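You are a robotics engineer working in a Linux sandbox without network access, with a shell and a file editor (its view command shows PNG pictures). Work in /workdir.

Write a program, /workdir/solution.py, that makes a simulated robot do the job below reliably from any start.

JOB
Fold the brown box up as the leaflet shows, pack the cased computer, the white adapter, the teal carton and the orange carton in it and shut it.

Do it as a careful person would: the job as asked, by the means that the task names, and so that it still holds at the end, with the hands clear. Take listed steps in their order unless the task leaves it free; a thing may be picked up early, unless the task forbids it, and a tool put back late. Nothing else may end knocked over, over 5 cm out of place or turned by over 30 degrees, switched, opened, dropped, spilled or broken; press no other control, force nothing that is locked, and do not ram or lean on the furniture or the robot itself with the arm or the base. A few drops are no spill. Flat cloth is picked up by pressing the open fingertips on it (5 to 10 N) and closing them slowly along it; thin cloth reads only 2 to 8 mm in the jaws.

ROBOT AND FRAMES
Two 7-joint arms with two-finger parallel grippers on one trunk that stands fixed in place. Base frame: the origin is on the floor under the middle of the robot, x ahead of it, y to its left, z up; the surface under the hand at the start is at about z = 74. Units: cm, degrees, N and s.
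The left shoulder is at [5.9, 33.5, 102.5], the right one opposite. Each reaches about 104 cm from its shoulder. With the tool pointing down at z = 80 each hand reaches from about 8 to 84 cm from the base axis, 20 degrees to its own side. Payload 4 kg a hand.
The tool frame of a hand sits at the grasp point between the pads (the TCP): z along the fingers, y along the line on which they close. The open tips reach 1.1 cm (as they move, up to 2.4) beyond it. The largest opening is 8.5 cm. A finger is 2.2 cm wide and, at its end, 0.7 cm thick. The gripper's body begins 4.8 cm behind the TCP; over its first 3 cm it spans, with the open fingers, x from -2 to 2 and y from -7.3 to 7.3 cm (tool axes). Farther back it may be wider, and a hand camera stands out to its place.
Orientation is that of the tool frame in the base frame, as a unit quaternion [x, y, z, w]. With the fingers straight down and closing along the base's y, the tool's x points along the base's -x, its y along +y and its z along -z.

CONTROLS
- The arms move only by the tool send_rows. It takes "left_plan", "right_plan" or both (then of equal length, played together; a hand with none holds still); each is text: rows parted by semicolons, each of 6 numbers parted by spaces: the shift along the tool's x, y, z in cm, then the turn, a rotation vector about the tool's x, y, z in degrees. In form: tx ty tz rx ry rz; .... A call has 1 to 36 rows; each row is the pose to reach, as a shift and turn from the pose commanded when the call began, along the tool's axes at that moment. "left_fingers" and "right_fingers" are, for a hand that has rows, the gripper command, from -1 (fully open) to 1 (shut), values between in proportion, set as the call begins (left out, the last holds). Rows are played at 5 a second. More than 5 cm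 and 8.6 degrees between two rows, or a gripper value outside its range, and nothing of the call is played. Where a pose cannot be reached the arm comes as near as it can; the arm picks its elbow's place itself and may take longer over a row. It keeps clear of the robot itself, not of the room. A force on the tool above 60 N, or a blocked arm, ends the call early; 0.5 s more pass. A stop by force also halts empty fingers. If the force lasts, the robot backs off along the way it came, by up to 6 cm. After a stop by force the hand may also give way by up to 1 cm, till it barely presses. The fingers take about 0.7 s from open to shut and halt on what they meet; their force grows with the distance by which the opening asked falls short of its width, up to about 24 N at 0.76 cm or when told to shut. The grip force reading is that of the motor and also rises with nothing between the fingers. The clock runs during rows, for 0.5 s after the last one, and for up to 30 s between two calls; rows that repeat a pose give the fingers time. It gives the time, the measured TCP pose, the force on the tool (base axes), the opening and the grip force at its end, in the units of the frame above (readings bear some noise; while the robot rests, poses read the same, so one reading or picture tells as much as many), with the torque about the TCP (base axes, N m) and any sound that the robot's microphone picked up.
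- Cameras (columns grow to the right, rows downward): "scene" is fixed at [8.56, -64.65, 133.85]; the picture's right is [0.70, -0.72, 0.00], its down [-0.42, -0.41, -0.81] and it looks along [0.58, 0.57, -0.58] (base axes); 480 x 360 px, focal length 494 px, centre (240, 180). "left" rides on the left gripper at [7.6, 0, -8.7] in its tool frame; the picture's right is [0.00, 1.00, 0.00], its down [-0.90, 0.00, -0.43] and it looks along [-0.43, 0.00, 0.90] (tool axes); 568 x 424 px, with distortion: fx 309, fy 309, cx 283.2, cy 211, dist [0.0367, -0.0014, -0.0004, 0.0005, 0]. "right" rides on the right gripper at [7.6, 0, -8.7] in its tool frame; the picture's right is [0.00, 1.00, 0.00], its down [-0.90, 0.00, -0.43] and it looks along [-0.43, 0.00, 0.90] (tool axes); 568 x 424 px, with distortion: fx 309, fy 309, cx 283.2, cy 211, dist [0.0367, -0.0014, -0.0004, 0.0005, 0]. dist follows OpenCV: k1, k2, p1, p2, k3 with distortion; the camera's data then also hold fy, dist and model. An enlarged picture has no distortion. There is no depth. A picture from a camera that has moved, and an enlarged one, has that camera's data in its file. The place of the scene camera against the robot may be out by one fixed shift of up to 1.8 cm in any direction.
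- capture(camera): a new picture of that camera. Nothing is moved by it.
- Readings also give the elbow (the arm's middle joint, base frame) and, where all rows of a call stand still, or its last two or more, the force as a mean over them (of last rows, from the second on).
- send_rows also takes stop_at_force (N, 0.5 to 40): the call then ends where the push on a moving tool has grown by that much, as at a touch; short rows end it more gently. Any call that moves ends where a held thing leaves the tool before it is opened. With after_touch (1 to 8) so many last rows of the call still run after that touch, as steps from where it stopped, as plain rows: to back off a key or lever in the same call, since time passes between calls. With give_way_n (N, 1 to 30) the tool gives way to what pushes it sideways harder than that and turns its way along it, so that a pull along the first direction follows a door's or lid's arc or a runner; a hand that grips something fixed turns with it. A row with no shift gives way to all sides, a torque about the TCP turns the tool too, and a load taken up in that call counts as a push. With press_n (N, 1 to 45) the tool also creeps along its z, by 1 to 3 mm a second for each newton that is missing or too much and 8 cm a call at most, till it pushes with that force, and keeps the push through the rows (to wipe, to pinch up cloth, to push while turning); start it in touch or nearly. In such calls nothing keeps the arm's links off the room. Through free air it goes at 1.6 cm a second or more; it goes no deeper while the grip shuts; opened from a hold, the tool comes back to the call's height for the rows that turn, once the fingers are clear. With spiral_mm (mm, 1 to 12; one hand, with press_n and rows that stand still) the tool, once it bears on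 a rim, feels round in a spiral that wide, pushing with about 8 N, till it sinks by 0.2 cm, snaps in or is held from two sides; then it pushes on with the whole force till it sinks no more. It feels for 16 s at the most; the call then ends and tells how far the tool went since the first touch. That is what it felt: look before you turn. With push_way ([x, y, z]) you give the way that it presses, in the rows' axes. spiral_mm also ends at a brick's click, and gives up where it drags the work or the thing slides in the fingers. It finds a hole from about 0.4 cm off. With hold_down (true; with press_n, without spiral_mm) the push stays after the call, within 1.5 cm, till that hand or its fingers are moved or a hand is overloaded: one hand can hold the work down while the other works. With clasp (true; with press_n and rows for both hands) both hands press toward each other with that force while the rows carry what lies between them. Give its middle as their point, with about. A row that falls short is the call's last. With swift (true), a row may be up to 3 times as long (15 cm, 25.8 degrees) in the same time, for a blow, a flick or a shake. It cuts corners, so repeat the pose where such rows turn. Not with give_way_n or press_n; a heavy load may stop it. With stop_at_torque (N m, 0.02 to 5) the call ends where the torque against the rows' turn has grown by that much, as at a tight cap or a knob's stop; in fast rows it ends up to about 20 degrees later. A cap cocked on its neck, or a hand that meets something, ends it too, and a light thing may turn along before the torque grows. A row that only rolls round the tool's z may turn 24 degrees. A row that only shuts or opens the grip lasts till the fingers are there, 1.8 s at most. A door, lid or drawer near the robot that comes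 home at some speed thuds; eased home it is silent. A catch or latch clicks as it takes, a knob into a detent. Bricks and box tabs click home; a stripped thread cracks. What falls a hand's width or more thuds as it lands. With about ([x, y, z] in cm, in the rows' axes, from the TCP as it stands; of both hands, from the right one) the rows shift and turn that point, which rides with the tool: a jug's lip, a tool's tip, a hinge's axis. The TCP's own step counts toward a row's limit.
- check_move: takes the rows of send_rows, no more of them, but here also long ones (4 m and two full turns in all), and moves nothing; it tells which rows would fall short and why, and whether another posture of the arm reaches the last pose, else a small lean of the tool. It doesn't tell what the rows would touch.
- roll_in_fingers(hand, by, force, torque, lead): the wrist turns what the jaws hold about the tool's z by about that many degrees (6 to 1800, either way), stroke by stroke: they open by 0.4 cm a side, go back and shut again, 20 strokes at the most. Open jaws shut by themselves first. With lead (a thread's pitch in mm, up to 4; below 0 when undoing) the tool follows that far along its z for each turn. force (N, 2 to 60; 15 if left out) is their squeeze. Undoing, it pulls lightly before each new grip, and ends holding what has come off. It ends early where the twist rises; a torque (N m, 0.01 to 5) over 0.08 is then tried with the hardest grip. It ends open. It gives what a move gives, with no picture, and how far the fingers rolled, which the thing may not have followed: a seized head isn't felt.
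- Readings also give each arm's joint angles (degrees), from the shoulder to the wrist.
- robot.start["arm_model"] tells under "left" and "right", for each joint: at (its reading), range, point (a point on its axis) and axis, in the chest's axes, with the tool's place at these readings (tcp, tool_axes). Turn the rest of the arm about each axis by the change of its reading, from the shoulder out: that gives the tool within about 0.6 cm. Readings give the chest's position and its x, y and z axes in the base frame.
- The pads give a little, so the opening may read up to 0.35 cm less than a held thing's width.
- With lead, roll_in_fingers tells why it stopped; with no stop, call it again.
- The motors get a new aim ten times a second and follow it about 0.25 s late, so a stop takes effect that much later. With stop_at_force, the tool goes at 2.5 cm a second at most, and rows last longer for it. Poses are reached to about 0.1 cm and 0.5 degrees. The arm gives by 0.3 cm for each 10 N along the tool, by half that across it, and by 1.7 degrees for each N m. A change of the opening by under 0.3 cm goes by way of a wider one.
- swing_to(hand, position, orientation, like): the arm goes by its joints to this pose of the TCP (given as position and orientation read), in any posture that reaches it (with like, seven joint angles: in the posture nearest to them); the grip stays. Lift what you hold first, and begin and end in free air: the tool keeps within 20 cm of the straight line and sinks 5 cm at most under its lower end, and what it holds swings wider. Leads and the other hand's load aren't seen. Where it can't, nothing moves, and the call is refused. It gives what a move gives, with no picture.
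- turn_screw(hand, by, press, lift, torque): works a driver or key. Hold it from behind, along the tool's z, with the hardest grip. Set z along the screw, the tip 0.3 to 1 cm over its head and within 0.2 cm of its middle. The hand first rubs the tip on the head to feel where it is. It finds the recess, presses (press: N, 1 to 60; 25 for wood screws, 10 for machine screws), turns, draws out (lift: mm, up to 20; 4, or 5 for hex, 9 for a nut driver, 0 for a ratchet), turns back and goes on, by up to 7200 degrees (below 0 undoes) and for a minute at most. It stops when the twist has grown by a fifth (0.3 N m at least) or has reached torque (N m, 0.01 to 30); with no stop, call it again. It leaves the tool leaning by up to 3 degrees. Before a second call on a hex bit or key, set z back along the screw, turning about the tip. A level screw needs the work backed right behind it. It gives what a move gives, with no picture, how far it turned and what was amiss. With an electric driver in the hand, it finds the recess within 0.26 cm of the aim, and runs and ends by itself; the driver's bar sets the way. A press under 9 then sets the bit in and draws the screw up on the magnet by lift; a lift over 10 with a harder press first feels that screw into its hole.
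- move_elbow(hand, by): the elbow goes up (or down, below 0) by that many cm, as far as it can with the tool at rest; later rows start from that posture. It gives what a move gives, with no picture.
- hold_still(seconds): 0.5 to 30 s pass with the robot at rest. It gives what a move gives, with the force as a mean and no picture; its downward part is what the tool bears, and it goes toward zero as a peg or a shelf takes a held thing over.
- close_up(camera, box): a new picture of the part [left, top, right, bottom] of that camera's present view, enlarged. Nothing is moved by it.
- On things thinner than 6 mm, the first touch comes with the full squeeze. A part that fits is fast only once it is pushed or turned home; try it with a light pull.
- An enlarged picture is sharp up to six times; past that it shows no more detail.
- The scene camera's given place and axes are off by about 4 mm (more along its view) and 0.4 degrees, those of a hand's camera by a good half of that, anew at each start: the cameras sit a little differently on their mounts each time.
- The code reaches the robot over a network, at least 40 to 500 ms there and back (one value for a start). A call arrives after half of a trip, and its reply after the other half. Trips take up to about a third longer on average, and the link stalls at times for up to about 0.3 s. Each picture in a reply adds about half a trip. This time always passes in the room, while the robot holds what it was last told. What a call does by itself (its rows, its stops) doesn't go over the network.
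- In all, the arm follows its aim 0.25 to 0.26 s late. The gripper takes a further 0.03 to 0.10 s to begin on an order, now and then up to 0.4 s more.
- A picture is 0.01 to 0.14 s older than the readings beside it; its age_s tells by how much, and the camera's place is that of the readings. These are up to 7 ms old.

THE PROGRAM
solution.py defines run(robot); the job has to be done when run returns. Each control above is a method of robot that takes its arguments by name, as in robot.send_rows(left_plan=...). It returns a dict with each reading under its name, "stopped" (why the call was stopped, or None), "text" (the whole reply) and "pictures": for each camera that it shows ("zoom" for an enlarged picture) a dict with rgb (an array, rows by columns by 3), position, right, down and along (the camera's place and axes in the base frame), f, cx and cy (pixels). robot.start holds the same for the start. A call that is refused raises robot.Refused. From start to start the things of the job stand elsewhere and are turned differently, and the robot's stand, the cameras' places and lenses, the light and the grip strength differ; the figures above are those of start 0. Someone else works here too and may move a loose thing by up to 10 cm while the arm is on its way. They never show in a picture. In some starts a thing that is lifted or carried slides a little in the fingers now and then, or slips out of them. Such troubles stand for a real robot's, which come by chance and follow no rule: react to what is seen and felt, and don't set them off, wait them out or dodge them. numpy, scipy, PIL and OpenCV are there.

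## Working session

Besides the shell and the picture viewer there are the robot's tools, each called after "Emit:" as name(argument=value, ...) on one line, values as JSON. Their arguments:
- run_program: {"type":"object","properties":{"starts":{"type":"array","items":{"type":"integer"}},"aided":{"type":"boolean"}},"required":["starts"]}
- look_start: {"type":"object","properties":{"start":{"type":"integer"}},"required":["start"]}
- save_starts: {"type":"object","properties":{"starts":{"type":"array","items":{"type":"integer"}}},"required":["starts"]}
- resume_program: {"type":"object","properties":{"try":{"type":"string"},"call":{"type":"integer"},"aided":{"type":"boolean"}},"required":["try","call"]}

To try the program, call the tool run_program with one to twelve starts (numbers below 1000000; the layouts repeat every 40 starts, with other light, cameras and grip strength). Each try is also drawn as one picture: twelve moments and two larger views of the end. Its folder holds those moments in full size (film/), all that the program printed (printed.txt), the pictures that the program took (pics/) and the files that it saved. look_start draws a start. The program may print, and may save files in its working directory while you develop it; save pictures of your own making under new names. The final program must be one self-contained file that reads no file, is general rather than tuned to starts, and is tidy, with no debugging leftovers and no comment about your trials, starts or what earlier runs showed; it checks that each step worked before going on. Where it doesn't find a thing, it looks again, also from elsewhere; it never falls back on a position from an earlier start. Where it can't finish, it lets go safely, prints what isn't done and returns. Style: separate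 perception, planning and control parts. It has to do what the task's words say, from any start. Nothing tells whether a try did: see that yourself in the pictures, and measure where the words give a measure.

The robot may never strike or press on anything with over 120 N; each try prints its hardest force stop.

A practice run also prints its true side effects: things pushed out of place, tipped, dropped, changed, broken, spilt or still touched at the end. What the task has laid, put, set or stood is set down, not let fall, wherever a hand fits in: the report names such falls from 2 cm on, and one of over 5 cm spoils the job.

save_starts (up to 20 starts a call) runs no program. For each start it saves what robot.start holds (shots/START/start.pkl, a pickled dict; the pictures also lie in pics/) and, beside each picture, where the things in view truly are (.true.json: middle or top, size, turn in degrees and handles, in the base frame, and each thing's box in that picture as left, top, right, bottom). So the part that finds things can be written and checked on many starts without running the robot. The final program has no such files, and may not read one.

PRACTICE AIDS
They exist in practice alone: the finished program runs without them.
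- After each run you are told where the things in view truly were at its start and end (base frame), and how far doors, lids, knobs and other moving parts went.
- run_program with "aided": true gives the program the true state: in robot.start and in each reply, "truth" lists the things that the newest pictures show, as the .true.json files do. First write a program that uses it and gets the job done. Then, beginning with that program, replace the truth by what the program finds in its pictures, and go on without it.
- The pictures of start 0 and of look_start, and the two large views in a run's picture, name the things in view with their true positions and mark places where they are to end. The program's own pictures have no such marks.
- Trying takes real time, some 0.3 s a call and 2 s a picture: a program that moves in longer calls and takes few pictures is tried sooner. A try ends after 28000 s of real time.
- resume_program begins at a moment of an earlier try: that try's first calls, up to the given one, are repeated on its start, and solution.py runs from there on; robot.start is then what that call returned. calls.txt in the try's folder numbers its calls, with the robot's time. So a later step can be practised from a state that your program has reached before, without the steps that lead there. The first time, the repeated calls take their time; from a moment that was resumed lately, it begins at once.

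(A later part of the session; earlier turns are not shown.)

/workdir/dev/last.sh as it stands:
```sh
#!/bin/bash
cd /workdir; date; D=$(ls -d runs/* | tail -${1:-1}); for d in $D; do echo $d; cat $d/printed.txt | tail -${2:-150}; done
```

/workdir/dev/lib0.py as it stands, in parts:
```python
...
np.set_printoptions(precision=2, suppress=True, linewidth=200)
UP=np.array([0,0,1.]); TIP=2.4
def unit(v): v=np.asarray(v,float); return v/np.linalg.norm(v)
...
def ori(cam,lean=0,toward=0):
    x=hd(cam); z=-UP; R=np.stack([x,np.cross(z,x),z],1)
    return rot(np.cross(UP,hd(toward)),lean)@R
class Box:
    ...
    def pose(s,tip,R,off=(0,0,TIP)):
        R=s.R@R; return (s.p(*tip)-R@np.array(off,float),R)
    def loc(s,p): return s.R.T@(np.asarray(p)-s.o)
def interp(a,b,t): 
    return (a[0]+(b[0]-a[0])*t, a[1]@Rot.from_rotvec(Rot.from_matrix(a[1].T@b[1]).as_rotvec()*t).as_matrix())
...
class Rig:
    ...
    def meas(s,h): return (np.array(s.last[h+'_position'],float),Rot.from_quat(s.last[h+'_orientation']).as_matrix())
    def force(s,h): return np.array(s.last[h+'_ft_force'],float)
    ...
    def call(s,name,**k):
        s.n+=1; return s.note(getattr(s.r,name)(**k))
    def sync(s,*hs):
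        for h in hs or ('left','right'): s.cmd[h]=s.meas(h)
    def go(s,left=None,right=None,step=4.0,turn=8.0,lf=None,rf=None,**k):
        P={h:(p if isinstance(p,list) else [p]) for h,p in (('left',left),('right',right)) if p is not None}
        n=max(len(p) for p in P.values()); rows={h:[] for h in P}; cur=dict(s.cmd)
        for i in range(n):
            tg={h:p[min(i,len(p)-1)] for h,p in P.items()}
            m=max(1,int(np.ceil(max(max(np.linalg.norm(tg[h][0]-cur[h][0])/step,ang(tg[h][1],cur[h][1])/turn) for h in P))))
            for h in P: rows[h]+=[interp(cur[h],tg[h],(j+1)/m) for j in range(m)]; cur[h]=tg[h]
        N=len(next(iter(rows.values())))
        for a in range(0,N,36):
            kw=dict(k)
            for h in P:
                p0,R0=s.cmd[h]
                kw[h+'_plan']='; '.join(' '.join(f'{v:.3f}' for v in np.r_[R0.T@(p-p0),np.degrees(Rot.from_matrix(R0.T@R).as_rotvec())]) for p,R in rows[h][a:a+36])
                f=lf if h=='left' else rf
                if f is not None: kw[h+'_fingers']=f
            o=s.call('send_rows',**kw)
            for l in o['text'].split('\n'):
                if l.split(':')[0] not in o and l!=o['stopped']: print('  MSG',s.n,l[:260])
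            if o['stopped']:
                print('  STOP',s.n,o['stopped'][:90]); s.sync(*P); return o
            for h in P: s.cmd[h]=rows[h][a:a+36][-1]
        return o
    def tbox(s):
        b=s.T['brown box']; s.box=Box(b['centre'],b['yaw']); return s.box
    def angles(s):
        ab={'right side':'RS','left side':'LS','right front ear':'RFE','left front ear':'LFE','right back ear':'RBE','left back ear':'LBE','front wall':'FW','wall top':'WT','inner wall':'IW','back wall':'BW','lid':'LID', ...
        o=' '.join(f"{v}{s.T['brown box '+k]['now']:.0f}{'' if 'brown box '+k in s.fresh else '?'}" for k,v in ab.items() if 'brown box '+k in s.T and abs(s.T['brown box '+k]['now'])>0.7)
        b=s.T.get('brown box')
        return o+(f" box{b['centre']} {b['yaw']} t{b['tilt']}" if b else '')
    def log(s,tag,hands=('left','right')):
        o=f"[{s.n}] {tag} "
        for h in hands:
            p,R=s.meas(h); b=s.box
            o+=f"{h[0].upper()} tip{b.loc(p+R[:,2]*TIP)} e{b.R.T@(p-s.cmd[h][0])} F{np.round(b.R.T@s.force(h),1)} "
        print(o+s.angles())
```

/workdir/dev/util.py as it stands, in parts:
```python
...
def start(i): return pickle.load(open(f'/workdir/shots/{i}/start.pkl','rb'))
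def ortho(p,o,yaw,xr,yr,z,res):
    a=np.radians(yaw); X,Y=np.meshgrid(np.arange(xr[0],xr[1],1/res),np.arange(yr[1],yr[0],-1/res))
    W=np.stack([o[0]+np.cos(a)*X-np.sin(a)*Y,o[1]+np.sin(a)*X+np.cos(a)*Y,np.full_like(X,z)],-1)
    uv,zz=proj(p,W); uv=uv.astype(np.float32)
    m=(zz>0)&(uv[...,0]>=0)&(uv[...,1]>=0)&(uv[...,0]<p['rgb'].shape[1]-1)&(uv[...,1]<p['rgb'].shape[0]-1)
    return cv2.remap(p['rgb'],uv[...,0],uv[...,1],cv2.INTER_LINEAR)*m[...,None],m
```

Emit:
resume_program(try="runs/009_start27", call=8, aided=true)

```text
start 27: the program ran to its end; ended at 153 s after 32 calls; force stops 0; side effects: kit box is still touched; picture: runs/011_start27/film.png
truly, at the start (base frame, cm): brown box middle [50.8, -18.1, 74.1], turned 177.0 degrees; cased computer middle [45.3, 10.6, 75.3], turned 16.0 degrees; brown box inside top [50.8, -18.3, 74.3], turned 177.0 degrees; white adapter middle [73.0, 17.8, 75.2], turned 124.0 degrees; teal carton middle [61.2, 8.2, 75.2], turned 102.0 degrees; orange carton middle [51.7, 2.2, 75.1], turned 65.0 degrees; brown box back wall middle [50.3, -27.6, 74.1], turned to -0.0 degrees (shut 90.0, open 0.0); brown box right back ear middle [38.6, -26.9, 74.1], turned to 0.0 degrees (shut 90.0, open 0.0); brown box lid middle [49.8, -36.5, 74.1], turned to 0.0 degrees (shut 90.0, open 0.0); brown box right side middle [39.1, -17.5, 74.1], turned to 0.0 degrees (shut 90.0, open 0.0); brown box right lid wing middle [39.0, -36.2, 74.1], turned to 0.0 degrees (shut 90.0, open 0.0); brown box left back ear middle [62.0, -28.2, 74.1], turned to 0.0 degrees (shut 90.0, open 0.0); brown box left side middle [62.5, -18.8, 74.1], turned to 0.0 degrees (shut 90.0, open 0.0); brown box left lid wing middle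 [60.5, -37.4, 74.1], turned to 0.0 degrees (shut 90.0, open 0.0); brown box front wall middle [51.4, -8.7, 74.1], turned to -0.0 degrees (shut 90.0, open 0.0); brown box lid flap middle [49.3, -45.0, 74.1], turned to 0.0 degrees (shut 90.0, open 0.0)
truly, at the end (base frame, cm): brown box middle [51.9, -18.6, 74.1], turned 176.0 degrees; cased computer middle [45.3, 10.6, 75.3], turned 16.0 degrees; brown box inside top [51.9, -18.8, 74.3], turned 176.0 degrees; white adapter middle [73.0, 17.8, 75.2], turned 124.0 degrees; teal carton middle [61.2, 8.2, 75.2], turned 102.0 degrees; orange carton middle [51.7, 2.2, 75.1], turned 65.0 degrees; brown box right side middle [41.8, -18.0, 76.2], turned to 76.2 degrees (shut 90.0, open 0.0); brown box left side middle [63.6, -19.4, 74.2], turned to 0.2 degrees (shut 90.0, open 0.0); brown box front wall middle [52.5, -9.2, 74.2], turned to 0.1 degrees (shut 90.0, open 0.0); brown box right back ear middle [41.2, -27.4, 76.1], turned to 0.1 degrees (shut 90.0, open 0.0); brown box right front ear middle [42.3, -8.4, 76.1], turned to 0.0 degrees (shut 90.0, open 0.0); brown box back wall middle [51.3, -28.1, 74.1], turned to 0.2 degrees (shut 90.0, open 0.0); brown box wall top middle [52.6, -6.8, 74.2], turned to -0.0 degrees (shut 90.0, open 0.0); brown box left front ear middle [64.1, -9.7, 74.2], turned to 0.2 degrees (shut 90.0, open 0.0); brown box left back ear middle [63.0, -28.7, 74.2], turned to 0.4 degrees (shut 90.0, open 0.0); brown box inner wall middle [52.7, -4.5, 74.2], turned to -0.0 degrees (shut 90.0, open 0.0)
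truly, parts that move: brown box back wall turns from 90 (shut) to 0 (open) degrees: -0 at the start, -0 to 0.2 on the way, 0.2 at the end; brown box right back ear turns from 90 (shut) to 0 (open) degrees: 0 at the start, 0 to 0.1 on the way, 0.1 at the end; brown box lid turns from 90 (shut) to 0 (open) degrees: 0 at the start, 0 to 0 on the way, 0 at the end; brown box right side turns from 90 (shut) to 0 (open) degrees: 0 at the start, 0 to 129.7 on the way, 76.2 at the end; brown box right lid wing turns from 90 (shut) to 0 (open) degrees: 0 at the start, 0 to 0 on the way, 0 at the end; brown box left back ear turns from 90 (shut) to 0 (open) degrees: 0 at the start, 0 to 0.4 on the way, 0.4 at the end; brown box left side turns from 90 (shut) to 0 (open) degrees: 0 at the start, 0 to 0.2 on the way, 0.2 at the end; brown box left lid wing turns from 90 (shut) to 0 (open) degrees: 0 at the start, 0 to 0 on the way, 0 at the end
a90 [ 3.7  1.2 -0.6] RS88 | rel [ 0.2  0.3 -0.3] RS43 | 
a90 [ 2.1 -0.3 -0.2] RS88 | dwell30 [ 2.8 -0.4 -0.8] RS88 | rel [0.1 0.1 0. ] RS51 | 
a90 [ 2.3  1.5 -1.4] RS88 | rel [ 0.2 -0.1  1.2] RS51 | 
a90 [ 3.   0.8 -1.1] RS89 | rel [0.3 0.4 0.4] RS51 | 
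a90 [ 2.4 -0.6 -1.5] RS89 | rel [-0.2  0.4 -0.1] RS51 | 
a90 [ 2.4 -0.4 -1. ] RS89 | rel [-0.4  0.3 -1. ] RS51 | 
a90 [2.4 0.9 0.1] RS88 | rel [-0.3 -0.4 -0.1] RS51 | 
a90 [ 2.9 -0.8  0.1] RS89 | rel [ 0.1 -0.2  0.7] RS51 | 
a130 [ 5.3 -1.   1.4] RS128 | rel [0.3 0.6 0.8] RS65 | 
a130 [4.  0.4 0.8] RS128 | rel [-0.5  0.5 -0.4] RS68 | 
a130 [3.4 1.2 2.7] RS129 | rel [-0.3 -0.8 -0.5] RS71 | 
a130 [3.5 0.5 2. ] RS128 | rel [ 0.9  0.7 -1. ] RS72 | 
a130 [4.4 0.9 1.3] RS128 | dwell20 [3.7 0.5 1.2] RS128 | rel [ 0.7  0.5 -0.2] RS76 | 
a130 [ 3.1 -0.2  1.1] RS130 | rel [-0.7  0.7  0. ] RS76 | 
later [13.46  0.03  0.71] [-0.03  0.6   0.7 ] RS76 box[51.9, -18.6, 74.1] 176.0 t0
[32] end L tip[-3.   -0.01  0.49] e[-0.02  0.1   0.01] F[-0.7 -1.5 33.3] R tip[14.56  0.02  0.71] e[-0.11  0.01  0.  ] F[-0.   0.6  0.7] RS76 box[51.9, -18.6, 74.1] 176.0 t0
```

```bash
cd /workdir; python3 - <<'E'
s=open('dev/lib0.py').read()
s=s.replace("if l.split(':')[0] not in o and l!=o['stopped']: print('  MSG',s.n,l[:260])","if not any(l.split(':')[0].endswith(w) for w in STD) and l!=o['stopped']: print('  MSG',s.n,l[:300])")
s=s.replace("UP=np.array","STD=('clock','position','orientation','ft_force','torque','opening','grasp_force','joint angles','elbow','z of','axes','mean force','pressing with')\nUP=np.array")
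open('dev/lib0.py','w').write(s)
E
cat > dev/e.py <<'E'
def run(robot):
    g=Rig(robot); B=g.tbox()
    off=np.array([-1.1,0,TIP]); RR=ori(0); oL=off*[-1,1,1]
    def plan(h,P):
        p0,R0=g.cmd[h]
        return '; '.join(' '.join(f'{v:.3f}' for v in np.r_[R0.T@(p-p0),np.degrees(Rot.from_matrix(R0.T@R).as_rotvec())]) for p,R in P)
    L=B.pose((-15.5,0,14),RR,oL); R=B.pose((15.5,0,14),RR,off)
    o=g.call('check_move',left_plan=plan('left',[interp(g.cmd['left'],L,t) for t in (.25,.5,.75,1)]),right_plan=plan('right',[interp(g.cmd['right'],R,t) for t in (.25,.5,.75,1)])); print(o)
    o=g.go(left=L,right=R,lf=1,rf=1); print(o['text']); g.log('a')
    g.call('capture',camera='scene')
E
cat dev/lib0.py dev/e.py > solution.py
```

```text
(no output)
```

Emit:
run_program(starts=[20], aided=true)

```text
start 20: the program ran to its end; ended at 4 s after 3 calls; force stops 0; side effects: none; picture: runs/012_start20/film.png
truly, at the start (base frame, cm): brown box middle [51.5, -9.8, 74.1], turned -180.0 degrees; cased computer middle [43.3, 36.2, 75.3], turned 173.0 degrees; brown box inside top [51.5, -9.9, 74.3], turned -180.0 degrees; white adapter middle [50.7, 23.5, 75.2], turned -89.0 degrees; teal carton middle [67.4, 22.8, 75.2], turned 113.0 degrees; orange carton middle [52.9, 11.9, 75.1], turned -20.0 degrees; brown box right side middle [39.8, -9.8, 74.1], turned to 0.0 degrees (shut 90.0, open 0.0); brown box right front ear middle [39.7, -0.2, 74.1], turned to 0.0 degrees (shut 90.0, open 0.0); brown box front wall middle [51.4, -0.3, 74.1], turned to -0.0 degrees (shut 90.0, open 0.0); brown box wall top middle [51.4, 2.1, 74.1], turned to -0.0 degrees (shut 90.0, open 0.0); brown box right back ear middle [39.8, -19.2, 74.1], turned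 to 0.0 degrees (shut 90.0, open 0.0); brown box inner wall middle [51.4, 4.4, 74.1], turned to 0.0 degrees (shut 90.0, open 0.0); brown box back wall middle [51.5, -19.3, 74.1], turned to -0.0 degrees (shut 90.0, open 0.0); brown box left side middle [63.2, -9.7, 74.1], turned to 0.0 degrees (shut 90.0, open 0.0); brown box left front ear middle [63.1, -0.1, 74.1], turned to 0.0 degrees (shut 90.0, open 0.0); brown box left back ear middle [63.2, -19.2, 74.1], turned to 0.0 degrees (shut 90.0, open 0.0)
truly, at the end (base frame, cm): brown box middle [51.5, -9.8, 74.1], turned -180.0 degrees; cased computer middle [43.3, 36.2, 75.3], turned 173.0 degrees; brown box inside top [51.5, -9.9, 74.3], turned -180.0 degrees; white adapter middle [50.7, 23.5, 75.2], turned -89.0 degrees; teal carton middle [67.4, 22.8, 75.2], turned 113.0 degrees; orange carton middle [52.9, 11.9, 75.1], turned -20.0 degrees; brown box right side middle [39.8, -9.8, 74.1], turned to 0.0 degrees (shut 90.0, open 0.0); brown box right front ear middle [39.7, -0.2, 74.1], turned to 0.0 degrees (shut 90.0, open 0.0); brown box inner wall middle [51.4, 4.4, 74.1], turned to 0.0 degrees (shut 90.0, open 0.0); brown box right back ear middle [39.8, -19.2, 74.1], turned to 0.0 degrees (shut 90.0, open 0.0); brown box wall top middle [51.4, 2.1, 74.1], turned to -0.0 degrees (shut 90.0, open 0.0); brown box left front ear middle [63.1, -0.1, 74.1], turned to 0.0 degrees (shut 90.0, open 0.0); brown box front wall middle [51.4, -0.3, 74.1], turned to -0.0 degrees (shut 90.0, open 0.0); brown box back wall middle [51.5, -19.3, 74.1], turned to -0.0 degrees (shut 90.0, open 0.0); brown box left side middle [63.2, -9.7, 74.1], turned to 0.0 degrees (shut 90.0, open 0.0); brown box right lid wing middle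 [40.8, -28.5, 74.1], turned to 0.0 degrees (shut 90.0, open 0.0)
truly, parts that move: brown box right side turns from 90 (shut) to 0 (open) degrees: 0 at the start, 0 to 0 on the way, 0 at the end; brown box right front ear turns from 90 (shut) to 0 (open) degrees: 0 at the start, 0 to 0 on the way, 0 at the end; brown box front wall turns from 90 (shut) to 0 (open) degrees: -0 at the start, -0 to -0 on the way, -0 at the end; brown box wall top turns from 90 (shut) to 0 (open) degrees: -0 at the start, -0 to -0 on the way, -0 at the end; brown box right back ear turns from 90 (shut) to 0 (open) degrees: 0 at the start, 0 to 0 on the way, 0 at the end; brown box inner wall turns from 90 (shut) to 0 (open) degrees: 0 at the start, 0 to 0 on the way, 0 at the end; brown box back wall turns from 90 (shut) to 0 (open) degrees: -0 at the start, -0 to -0 on the way, -0 at the end; brown box left side turns from 90 (shut) to 0 (open) degrees: 0 at the start, 0 to 0 on the way, 0 at the end
x right back ear', 'centre': [39.8, -19.2, 74.1], 'handles': [[40.2, -20.9, 74.1]], 'moves': 'turns', 'axis': [-1.0, 0.0, 0.0], 'pivot': [39.7, -16.9, 74.1], 'now': 0.0, 'shut_open': [90.0, 0.0]}, {'name': 'brown box inner wall', 'centre': [51.4, 4.4, 74.1], 'handles': [[51.4, 5.6, 74.1]], 'moves': 'turns', 'axis': [1.0, 0.0, 0.0], 'pivot': [51.4, 2.4, 74.1], 'now': 0.0, 'shut_open': [90.0, 0.0]}, {'name': 'brown box back wall', 'centre': [51.5, -19.3, 74.1], 'moves': 'turns', 'axis': [-1.0, 0.0, 0.0], 'pivot': [51.5, -17.2, 74.1], 'now': -0.0, 'shut_open': [90.0, 0.0]}, {'name': 'brown box left side', 'centre': [63.2, -9.7, 74.1], 'moves': 'turns', 'axis': [0.0, -1.0, 0.0], 'pivot': [61.1, -9.8, 74.1], 'now': 0.0, 'shut_open': [90.0, 0.0]}, {'name': 'brown box left front ear', 'centre':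 [63.1, -0.1, 74.1], 'handles': [[62.3, 1.8, 74.1]], 'moves': 'turns', 'axis': [1.0, 0.0, 0.0], 'pivot': [63.2, -2.7, 74.1], 'now': 0.0, 'shut_open': [90.0, 0.0]}, {'name': 'brown box left back ear', 'centre': [63.2, -19.2, 74.1], 'handles': [[62.3, -20.9, 74.1]], 'moves': 'turns', 'axis': [-1.0, 0.0, 0.0], 'pivot': [63.3, -16.8, 74.1], 'now': 0.0, 'shut_open': [90.0, 0.0]}], 'pictures': {}}
  MSG 2 left hand out of reach, approached as far as the arm can: row 9 (row 9: joint 1 at its end (1 is at the shoulder); short by 2.1 cm and 0.0 degrees)
clock: 3.3
left_position: [57.97, 7.58, 96.74]
left_orientation: [-0.001, 1.0, -0.002, 0.0]
left_ft_force: [0.2, 0.6, -0.1]
left_wrist_torque: [-0.02, 0.0, -0.01]
left_opening: 0.0
left_grasp_force: 32.7
left_joint angles: [175.3, -64.4, 90.1, 64.3, 66.5, 100.5, 118.2]
left_elbow: [43.92, 34.82, 121.52]
left hand out of reach, approached as far as the arm can: row 9 (row 9: joint 1 at its end (1 is at the shoulder); short by 2.1 cm and 0.0 degrees)
right_position: [38.63, -8.9, 95.51]
right_orientation: [0.0, 1.0, -0.001, 0.0]
right_ft_force: [0.2, 0.0, 0.8]
right_wrist_torque: [0.02, 0.01, -0.01]
right_opening: 0.0
right_grasp_force: 29.6
right_joint angles: [22.4, 20.0, -18.6, 101.2, 7.3, 60.1, 136.5]
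right_elbow: [19.41, -28.14, 142.2]
left joints allow a turn about the tool's z of: [50.0, -290.0]
right joints allow a turn about the tool's z of: [360.0, -100.0]
chest position: [-0.0, -0.0, 102.48]
chest axes: [[1.0, 0.0, 0.0], [0.0, 1.0, 0.0], [0.0, 0.0, 1.0]]
[2] a L tip[ -6.47 -17.37  20.34] e[ 10.13 -17.38   6.34] F[-0.2 -0.6 -0.1] R tip[12.87 -0.9  19.11] e[-3.73 -0.9   5.11] F[-0.2  0.   0.8]  box[51.5, -9.8, 74.1] -180.0 t0
```

```bash
cd /workdir; python3 - <<'E'
import sys; sys.path.insert(0,'dev')
from util import *
res=2.4; ims=[]
for i in range(40):
    s=start(i); M=None
    for c in ['scene','left','right']:
        p=s['pictures'][c]
        if c!='scene': p=dict(p); p['rgb']=p['rgb'].copy()
        im,m=ortho(p,(0,0),-90,(-50,50),(28,105),74.0,res)
        if c!='scene':
            q=dict(p); q['rgb']=np.full_like(p['rgb'],255); q['rgb'][255:,:190]=0; q['rgb'][255:,375:]=0
            m&=ortho(q,(0,0),-90,(-50,50),(28,105),74.0,res)[0][...,0]>128
        if M is None: M=im.copy()
        else: M[m]=im[m]
    M=M.astype(np.uint8).copy(); cv2.putText(M,str(i),(3,16),0,0.6,(255,0,0),2)
    for x in (40,60,80): cv2.line(M,(0,int((105-x)*res)),(8,int((105-x)*res)),(255,255,0),2)
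    ims.append(M)
Image.fromarray(np.vstack([np.hstack(ims[r*8:r*8+8]) for r in range(5)])).save('dev/a.png')
E
```

```text
(no output)
```

View /workdir/dev/a.png

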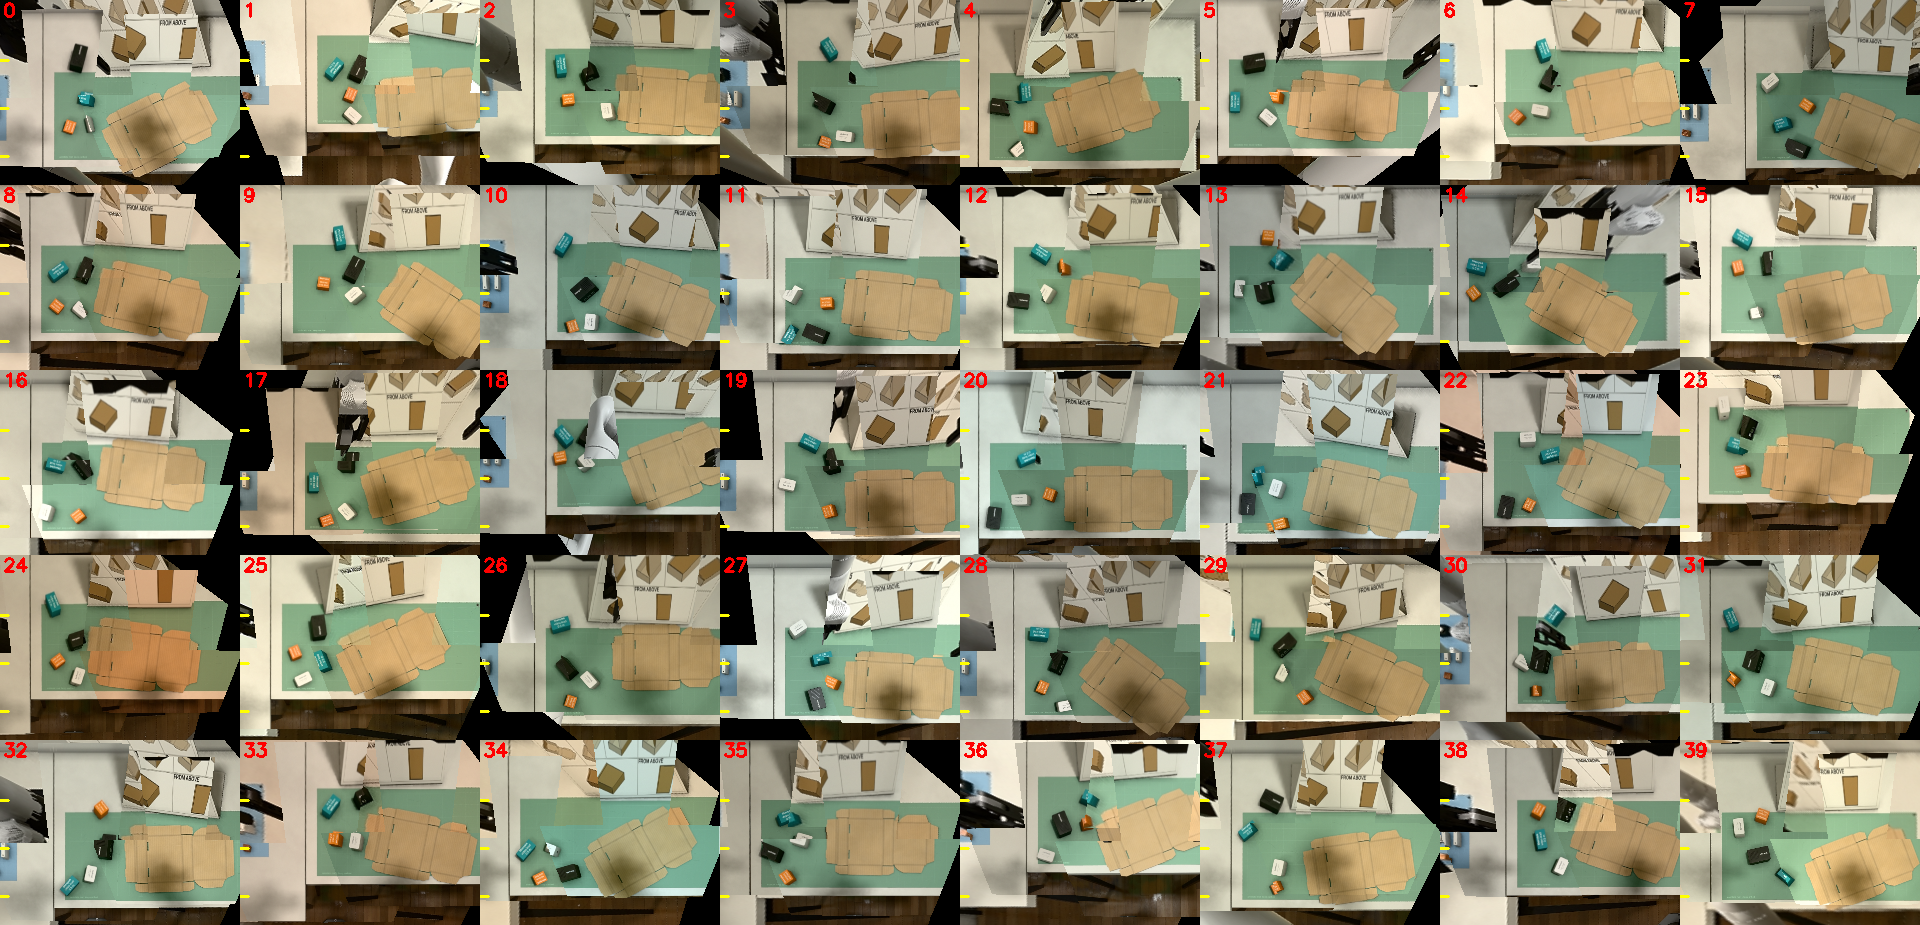

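```bash
cd /workdir; cat >> dev/lib0.py <<'E'
def tip_of(w): return 1.1+np.sqrt(5.7**2-(3.75-(8.5-w)/2)**2)-np.sqrt(5.7**2-3.75**2)
def fcmd(w): return float(np.clip(1-2*w/8.5,-1,1))
def tipb(g,h,off=(0,0,TIP)):
    p,R=g.meas(h); return g.box.loc(p+R@np.array(off))
def show(g,t,h,off=(0,0,TIP)): print(f'[{g.n}]',t,tipb(g,h,off),np.round(g.box.R.T@g.force(h),1),g.angles())
def press(g,h,x,y,R,n,z=0.27):
    B=g.box
    g.go(**{h:B.pose((x,y,z+0.7),R)})
    way=unit(-UP+0.45*(g.cmd[h][1][:,2]+UP))
    g.go(**{h:[g.cmd[h]]*8},press_n=n,hold_down=True,push_way=list(g.cmd[h][1].T@way)); g.sync(h); show(g,'hold',h); g.tbox()
def lift(g,h,dz):
    g.sync(h); p,R=g.cmd[h]; g.go(**{h:(p+UP*dz,R)})
E
cat > dev/st.py <<'E'
def side(g,s):
    B=g.box; RR=ori(0); off=np.array([-1.1*s,0,TIP]); RL=ori(0,28,-90)
    g.go(left=B.pose((-4*s,0,8),RL),right=B.pose((14.6*s,0,8),RR,off),lf=1,rf=1)
    press(g,'left',-4*s,0,RL,35); B=g.box
    def to(pts,**k): g.go(right=[B.pose((p[0]*s,p[2] if len(p)>2 else 0,p[1]),RR,off) for p in pts],**k)
    to([(14.6,1),(14.6,0.3),(14.4,-0.03),(13.6,-0.03),(13.0,-0.03),(12.6,-0.03)]); show(g,'push','right',off)
    to([(12.6,0.3),(12.5,0.7),(12.4,1.1),(12.2,1.5),(11.9,1.9)]); show(g,'lift','right',off); B=g.tbox()
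    to([(12.2,2.3),(11.5,2.7),(10.6,3.0),(9.8,3.1)])
    to([(9.3,3.1,1.5),(8.7,2.9,3),(8.2,2.65,4),(7.8,2.4,4),(7.6,2.25,4)]); show(g,'over','right',off)
    g.call('hold_still',seconds=8)
    to([(9,3.2,4),(11.5,3.5,4),(12,8,4)]); show(g,'rel','right',off)
    lift(g,'left',7); g.tbox()
def ear(g,h,s,f,th=76,top=165,dwell=4):
    B=g.box; R=ori(0); t=np.radians(th)
    U=np.array([s*np.cos(t),0,np.sin(t)]); N=np.array([-s*np.sin(t),0,np.cos(t)]); Y=np.array([0,f,0.]); H=np.array([9.65*s,7.1*f,0.135])
    def at(e,v=3.3,u=3.0):
        e=np.radians(e); d=np.cos(e)*Y+np.sin(e)*N; n=np.sin(e)*Y-np.cos(e)*N
        c=H+u*U+v*d+n*(0.135+1.1*abs(n[0])+0.8*abs(n[1])); return B.pose((c[0],c[1],2.2),R)
    p=at(-15)
    g.go(**{h:[(p[0]+UP*5,p[1]),p]})
    g.go(**{h:[at(e) for e in (0,15,30,45,60,75,90)]}); show(g,'ear90',h)
    g.go(**{h:[at(e) for e in np.linspace(105,top,6)]+[at(top)]*int(dwell*5)}); show(g,'ear top',h)
    p=at(top-25); g.go(**{h:[p,(p[0]+UP*5,p[1])]}); show(g,'ear rel',h)
def ears(g,f):
    h,o=('left','right') if f<0 else ('right','left'); B=g.box
    RH=ori(0,28,-90*f)
    g.go(**{o:B.pose((0,-4*f,8),RH),h:B.pose((12,11*f,8),ori(0))})
    press(g,o,0,-4*f,RH,15)
    for s in (1,-1): ear(g,h,s,f)
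    lift(g,o,7); g.tbox()
E
cat > dev/e.py <<'E'
def run(robot):
    g=Rig(robot); B=g.tbox()
    side(g,1); side(g,-1); ears(g,1); ears(g,-1)
E
cat dev/lib0.py dev/st.py dev/e.py > solution.py
```

```text
(no output)
```

Emit:
run_program(starts=[27], aided=true)

```text
start 27: the program ran to its end; ended at 106 s after 44 calls; force stops 5, the hardest at 66 N; side effects: none; picture: runs/013_start27/film.png
truly, at the start (base frame, cm): brown box middle [50.8, -18.1, 74.1], turned 177.0 degrees; cased computer middle [45.3, 10.6, 75.3], turned 16.0 degrees; brown box inside top [50.8, -18.3, 74.3], turned 177.0 degrees; white adapter middle [73.0, 17.8, 75.2], turned 124.0 degrees; teal carton middle [61.2, 8.2, 75.2], turned 102.0 degrees; orange carton middle [51.7, 2.2, 75.1], turned 65.0 degrees; brown box back wall middle [50.3, -27.6, 74.1], turned to -0.0 degrees (shut 90.0, open 0.0); brown box right back ear middle [38.6, -26.9, 74.1], turned to 0.0 degrees (shut 90.0, open 0.0); brown box lid middle [49.8, -36.5, 74.1], turned to 0.0 degrees (shut 90.0, open 0.0); brown box right side middle [39.1, -17.5, 74.1], turned to 0.0 degrees (shut 90.0, open 0.0); brown box right lid wing middle [39.0, -36.2, 74.1], turned to 0.0 degrees (shut 90.0, open 0.0); brown box left back ear middle [62.0, -28.2, 74.1], turned to 0.0 degrees (shut 90.0, open 0.0); brown box left side middle [62.5, -18.8, 74.1], turned to 0.0 degrees (shut 90.0, open 0.0); brown box left lid wing middle [60.5, -37.4, 74.1], turned to 0.0 degrees (shut 90.0, open 0.0); brown box front wall middle [51.4, -8.7, 74.1], turned to -0.0 degrees (shut 90.0, open 0.0); brown box lid flap middle [49.3, -45.0, 74.1], turned to 0.0 degrees (shut 90.0, open 0.0)
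truly, at the end (base frame, cm): brown box middle [60.4, -19.0, 74.1], turned 179.0 degrees; cased computer middle [45.3, 10.6, 75.3], turned 16.0 degrees; brown box inside top [60.4, -19.2, 74.3], turned 179.0 degrees; white adapter middle [73.0, 17.8, 75.2], turned 124.0 degrees; teal carton middle [61.2, 8.2, 75.2], turned 102.0 degrees; orange carton middle [51.7, 2.2, 75.1], turned 65.0 degrees; brown box back wall middle [60.3, -28.5, 74.2], turned to 0.0 degrees (shut 90.0, open 0.0); brown box right back ear middle [48.7, -28.3, 74.6], turned to -0.0 degrees (shut 90.0, open 0.0); brown box right side middle [48.8, -18.9, 74.6], turned to 12.2 degrees (shut 90.0, open 0.0); brown box front wall middle [60.6, -9.6, 74.2], turned to 0.2 degrees (shut 90.0, open 0.0); brown box left side middle [72.2, -19.2, 74.2], turned to 0.7 degrees (shut 90.0, open 0.0); brown box wall top middle [60.6, -7.2, 74.2], turned to -0.0 degrees (shut 90.0, open 0.0); brown box lid middle [60.2, -37.5, 74.2], turned to -0.0 degrees (shut 90.0, open 0.0); brown box right front ear middle [48.9, -9.2, 74.5], turned to -0.9 degrees (shut 90.0, open 0.0); brown box inner wall middle [60.7, -4.8, 74.2], turned to -0.0 degrees (shut 90.0, open 0.0); brown box right lid wing middle [49.4, -37.6, 74.2], turned to 0.2 degrees (shut 90.0, open 0.0)
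truly, parts that move: brown box back wall turns from 90 (shut) to 0 (open) degrees: -0 at the start, -0 to 0.3 on the way, 0 at the end; brown box right back ear turns from 90 (shut) to 0 (open) degrees: 0 at the start, 0 to 0.2 on the way, -0 at the end; brown box lid turns from 90 (shut) to 0 (open) degrees: 0 at the start, -0.1 to 0 on the way, -0 at the end; brown box right side turns from 90 (shut) to 0 (open) degrees: 0 at the start, 0 to 22.9 on the way, 12.2 at the end; brown box right lid wing turns from 90 (shut) to 0 (open) degrees: 0 at the start, 0 to 0.2 on the way, 0.2 at the end; brown box left back ear turns from 90 (shut) to 0 (open) degrees: 0 at the start, 0 to 0.9 on the way, 0.9 at the end; brown box left side turns from 90 (shut) to 0 (open) degrees: 0 at the start, 0 to 1.1 on the way, 0.7 at the end; brown box left lid wing turns from 90 (shut) to 0 (open) degrees: 0 at the start, 0 to 0.1 on the way, 0.1 at the end
stops so far: 6, the hardest at 66 N
  MSG 23 stops so far: 6, the hardest at 66 N
[23] hold [-1.03 -3.8   0.35] [ 2.9 -3.9 13.9] RS14 LBE1? box[60.4, -19.1, 74.1] 179.0 t0
  MSG 24 stops so far: 6, the hardest at 66 N
  MSG 25 stops so far: 6, the hardest at 66 N
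[25] ear90 [7.5  7.65 2.5 ] [-0.4  0.1 -0.8] RS14 LBE1? box[60.4, -19.2, 74.1] 179.0 t0
  MSG 26 stops so far: 6, the hardest at 66 N
[26] ear top [8.52 3.88 2.56] [ 0.3 -1.1  0.4] RS14 LBE1? box[60.4, -19.2, 74.1] 179.0 t0
  MSG 27 stops so far: 6, the hardest at 66 N
[27] ear rel [7.4  5.1  7.57] [-0.2 -0.2  1.1] RS14 LBE1? box[60.4, -19.2, 74.1] 179.0 t0
  MSG 28 stops so far: 6, the hardest at 66 N
  MSG 29 stops so far: 6, the hardest at 66 N
[29] ear90 [-6.91  7.96  2.17] [-0.2 -0.5 -0.3] RS14? LBE1 box[60.4, -19.2, 74.1] 179.0 t0
  MSG 30 stops so far: 6, the hardest at 66 N
[30] ear top [-7.99  4.2   2.21] [ 0.2 -0.2  0.1] RS14 LBE1 box[60.4, -19.2, 74.1] 179.0 t0
  MSG 31 stops so far: 6, the hardest at 66 N
[31] ear rel [-6.95  5.51  7.08] [0.4 0.1 0.3] RS14 LBE1 box[60.4, -19.2, 74.1] 179.0 t0
  MSG 32 stops so far: 6, the hardest at 66 N
  MSG 33 stops so far: 6, the hardest at 66 N
  MSG 34 stops so far: 6, the hardest at 66 N
  MSG 35 stops so far: 6, the hardest at 66 N
[35] hold [0.19 3.56 0.35] [ 4.   3.  13.7] RS14 LBE1 box[60.5, -19.1, 74.1] 179.0 t0
  MSG 36 stops so far: 6, the hardest at 66 N
  MSG 37 stops so far: 6, the hardest at 66 N
[37] ear90 [ 7.42 -8.06  1.16] [ 0.5 -0.4 -0.6] RS12 RFE-1 LBE1 box[60.5, -19.1, 74.1] 179.0 t0
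  MSG 38 stops so far: 6, the hardest at 66 N
[38] ear top [ 8.56 -4.37  1.07] [0.7 0.9 0.2] RS12 RFE-1 LBE1 box[60.5, -19.1, 74.1] 179.0 t0
  MSG 39 stops so far: 6, the hardest at 66 N
[39] ear rel [ 7.33 -5.51  6.06] [ 0.3  0.2 -1.1] RS12 RFE-1 LBE1 box[60.5, -19.1, 74.1] 179.0 t0
  MSG 40 left hand out of reach, approached as far as the arm can: row 4 (row 4: joint 4 at its end (1 is at the shoulder); short by 3.2 cm and 0.0 degrees)
  MSG 40 stops so far: 6, the hardest at 66 N
  MSG 41 stops so far: 6, the hardest at 66 N
[41] ear90 [ 2.72 -5.96  5.86] [-0.2 -0.6  0. ] RS12 RFE-1 LBE1 box[60.5, -19.1, 74.1] 179.0 t0
  MSG 42 stops so far: 6, the hardest at 66 N
[42] ear top [ 1.73 -2.22  5.87] [0.3 0.3 0. ] RS12 RFE-1 LBE1 box[60.5, -19.0, 74.1] 179.0 t0
  MSG 43 stops so far: 6, the hardest at 66 N
[43] ear rel [ 2.59 -3.5  10.95] [ 0.1 -0.2 -0.2] RS12 RFE-1 LBE1 box[60.5, -19.0, 74.1] 179.0 t0
  MSG 44 stops so far: 6, the hardest at 66 N
```

```bash
dev/last.sh 1 60 | head -30
```

```text
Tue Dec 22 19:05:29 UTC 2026
runs/013_start27
[9] rel [11.82  3.89  8.03] [-0.2  1.   0.1] RS14 box[52.0, -19.2, 74.1] 177.0 t0
  MSG 11 stops so far: 1, the hardest at 66 N
  STOP 11 stopped in row 6 (left hand): the force on the tool passed its limit at 66 N (the readings
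  MSG 12 stops so far: 2, the hardest at 66 N
  STOP 12 stopped in row 2 (left hand): the force on the tool passed its limit at 60 N (the readings
  MSG 13 stops so far: 2, the hardest at 66 N
[13] hold [-1.02 -0.39  0.3 ] [  5.3 -10.6  29.1] RS14 box[51.8, -19.7, 74.1] 177.0 t0
  MSG 14 stops so far: 3, the hardest at 66 N
  STOP 14 stopped in row 3 (right hand): the force on the tool passed its limit at 60 N (the reading
[14] push [2.01 0.93 6.05] [1.  0.3 1.2] RS14 LS1 LBE1 box[52.7, -19.8, 74.1] 177.0 t0
  MSG 15 stops so far: 4, the hardest at 66 N
  STOP 15 stopped in row 3 (right hand): the force on the tool passed its limit at 60 N (the reading
[15] lift [-0.37  0.15  5.37] [-0.2  1.1  0.8] RS14 LS1 LFE1 LBE1 box[54.5, -19.2, 74.1] 178.0 t0
  MSG 16 stops so far: 5, the hardest at 66 N
  STOP 16 stopped in row 4 (right hand): the force on the tool passed its limit at 65 N (the reading
  MSG 17 stops so far: 5, the hardest at 66 N
[17] over [-5.06  1.96  2.75] [ 40.9 -12.2  16.3] RS14 LS1 LBE1 box[59.9, -18.7, 74.1] 179.0 t0
  MSG 19 stops so far: 6, the hardest at 66 N
  STOP 19 stopped in row 4 (left hand): the arm was blocked (hand on the other arm); the commanded p
[19] rel [-8.03  3.39  4.73] [ 0.1  0.3 -0.5] RS14 LS1 LBE1 box[60.2, -18.7, 74.1] 179.0 t0
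  MSG 20 stops so far: 6, the hardest at 66 N
  MSG 21 stops so far: 6, the hardest at 66 N
  MSG 22 stops so far: 6, the hardest at 66 N
  MSG 23 stops so far: 6, the hardest at 66 N
[23] hold [-1.03 -3.8   0.35] [ 2.9 -3.9 13.9] RS14 LBE1? box[60.4, -19.1, 74.1] 179.0 t0
  MSG 24 stops so far: 6, the hardest at 66 N
  MSG 25 stops so far: 6, the hardest at 66 N
[25] ear90 [7.5  7.65 2.5 ] [-0.4  0.1 -0.8] RS14 LBE1? box[60.4, -19.2, 74.1] 179.0 t0
```

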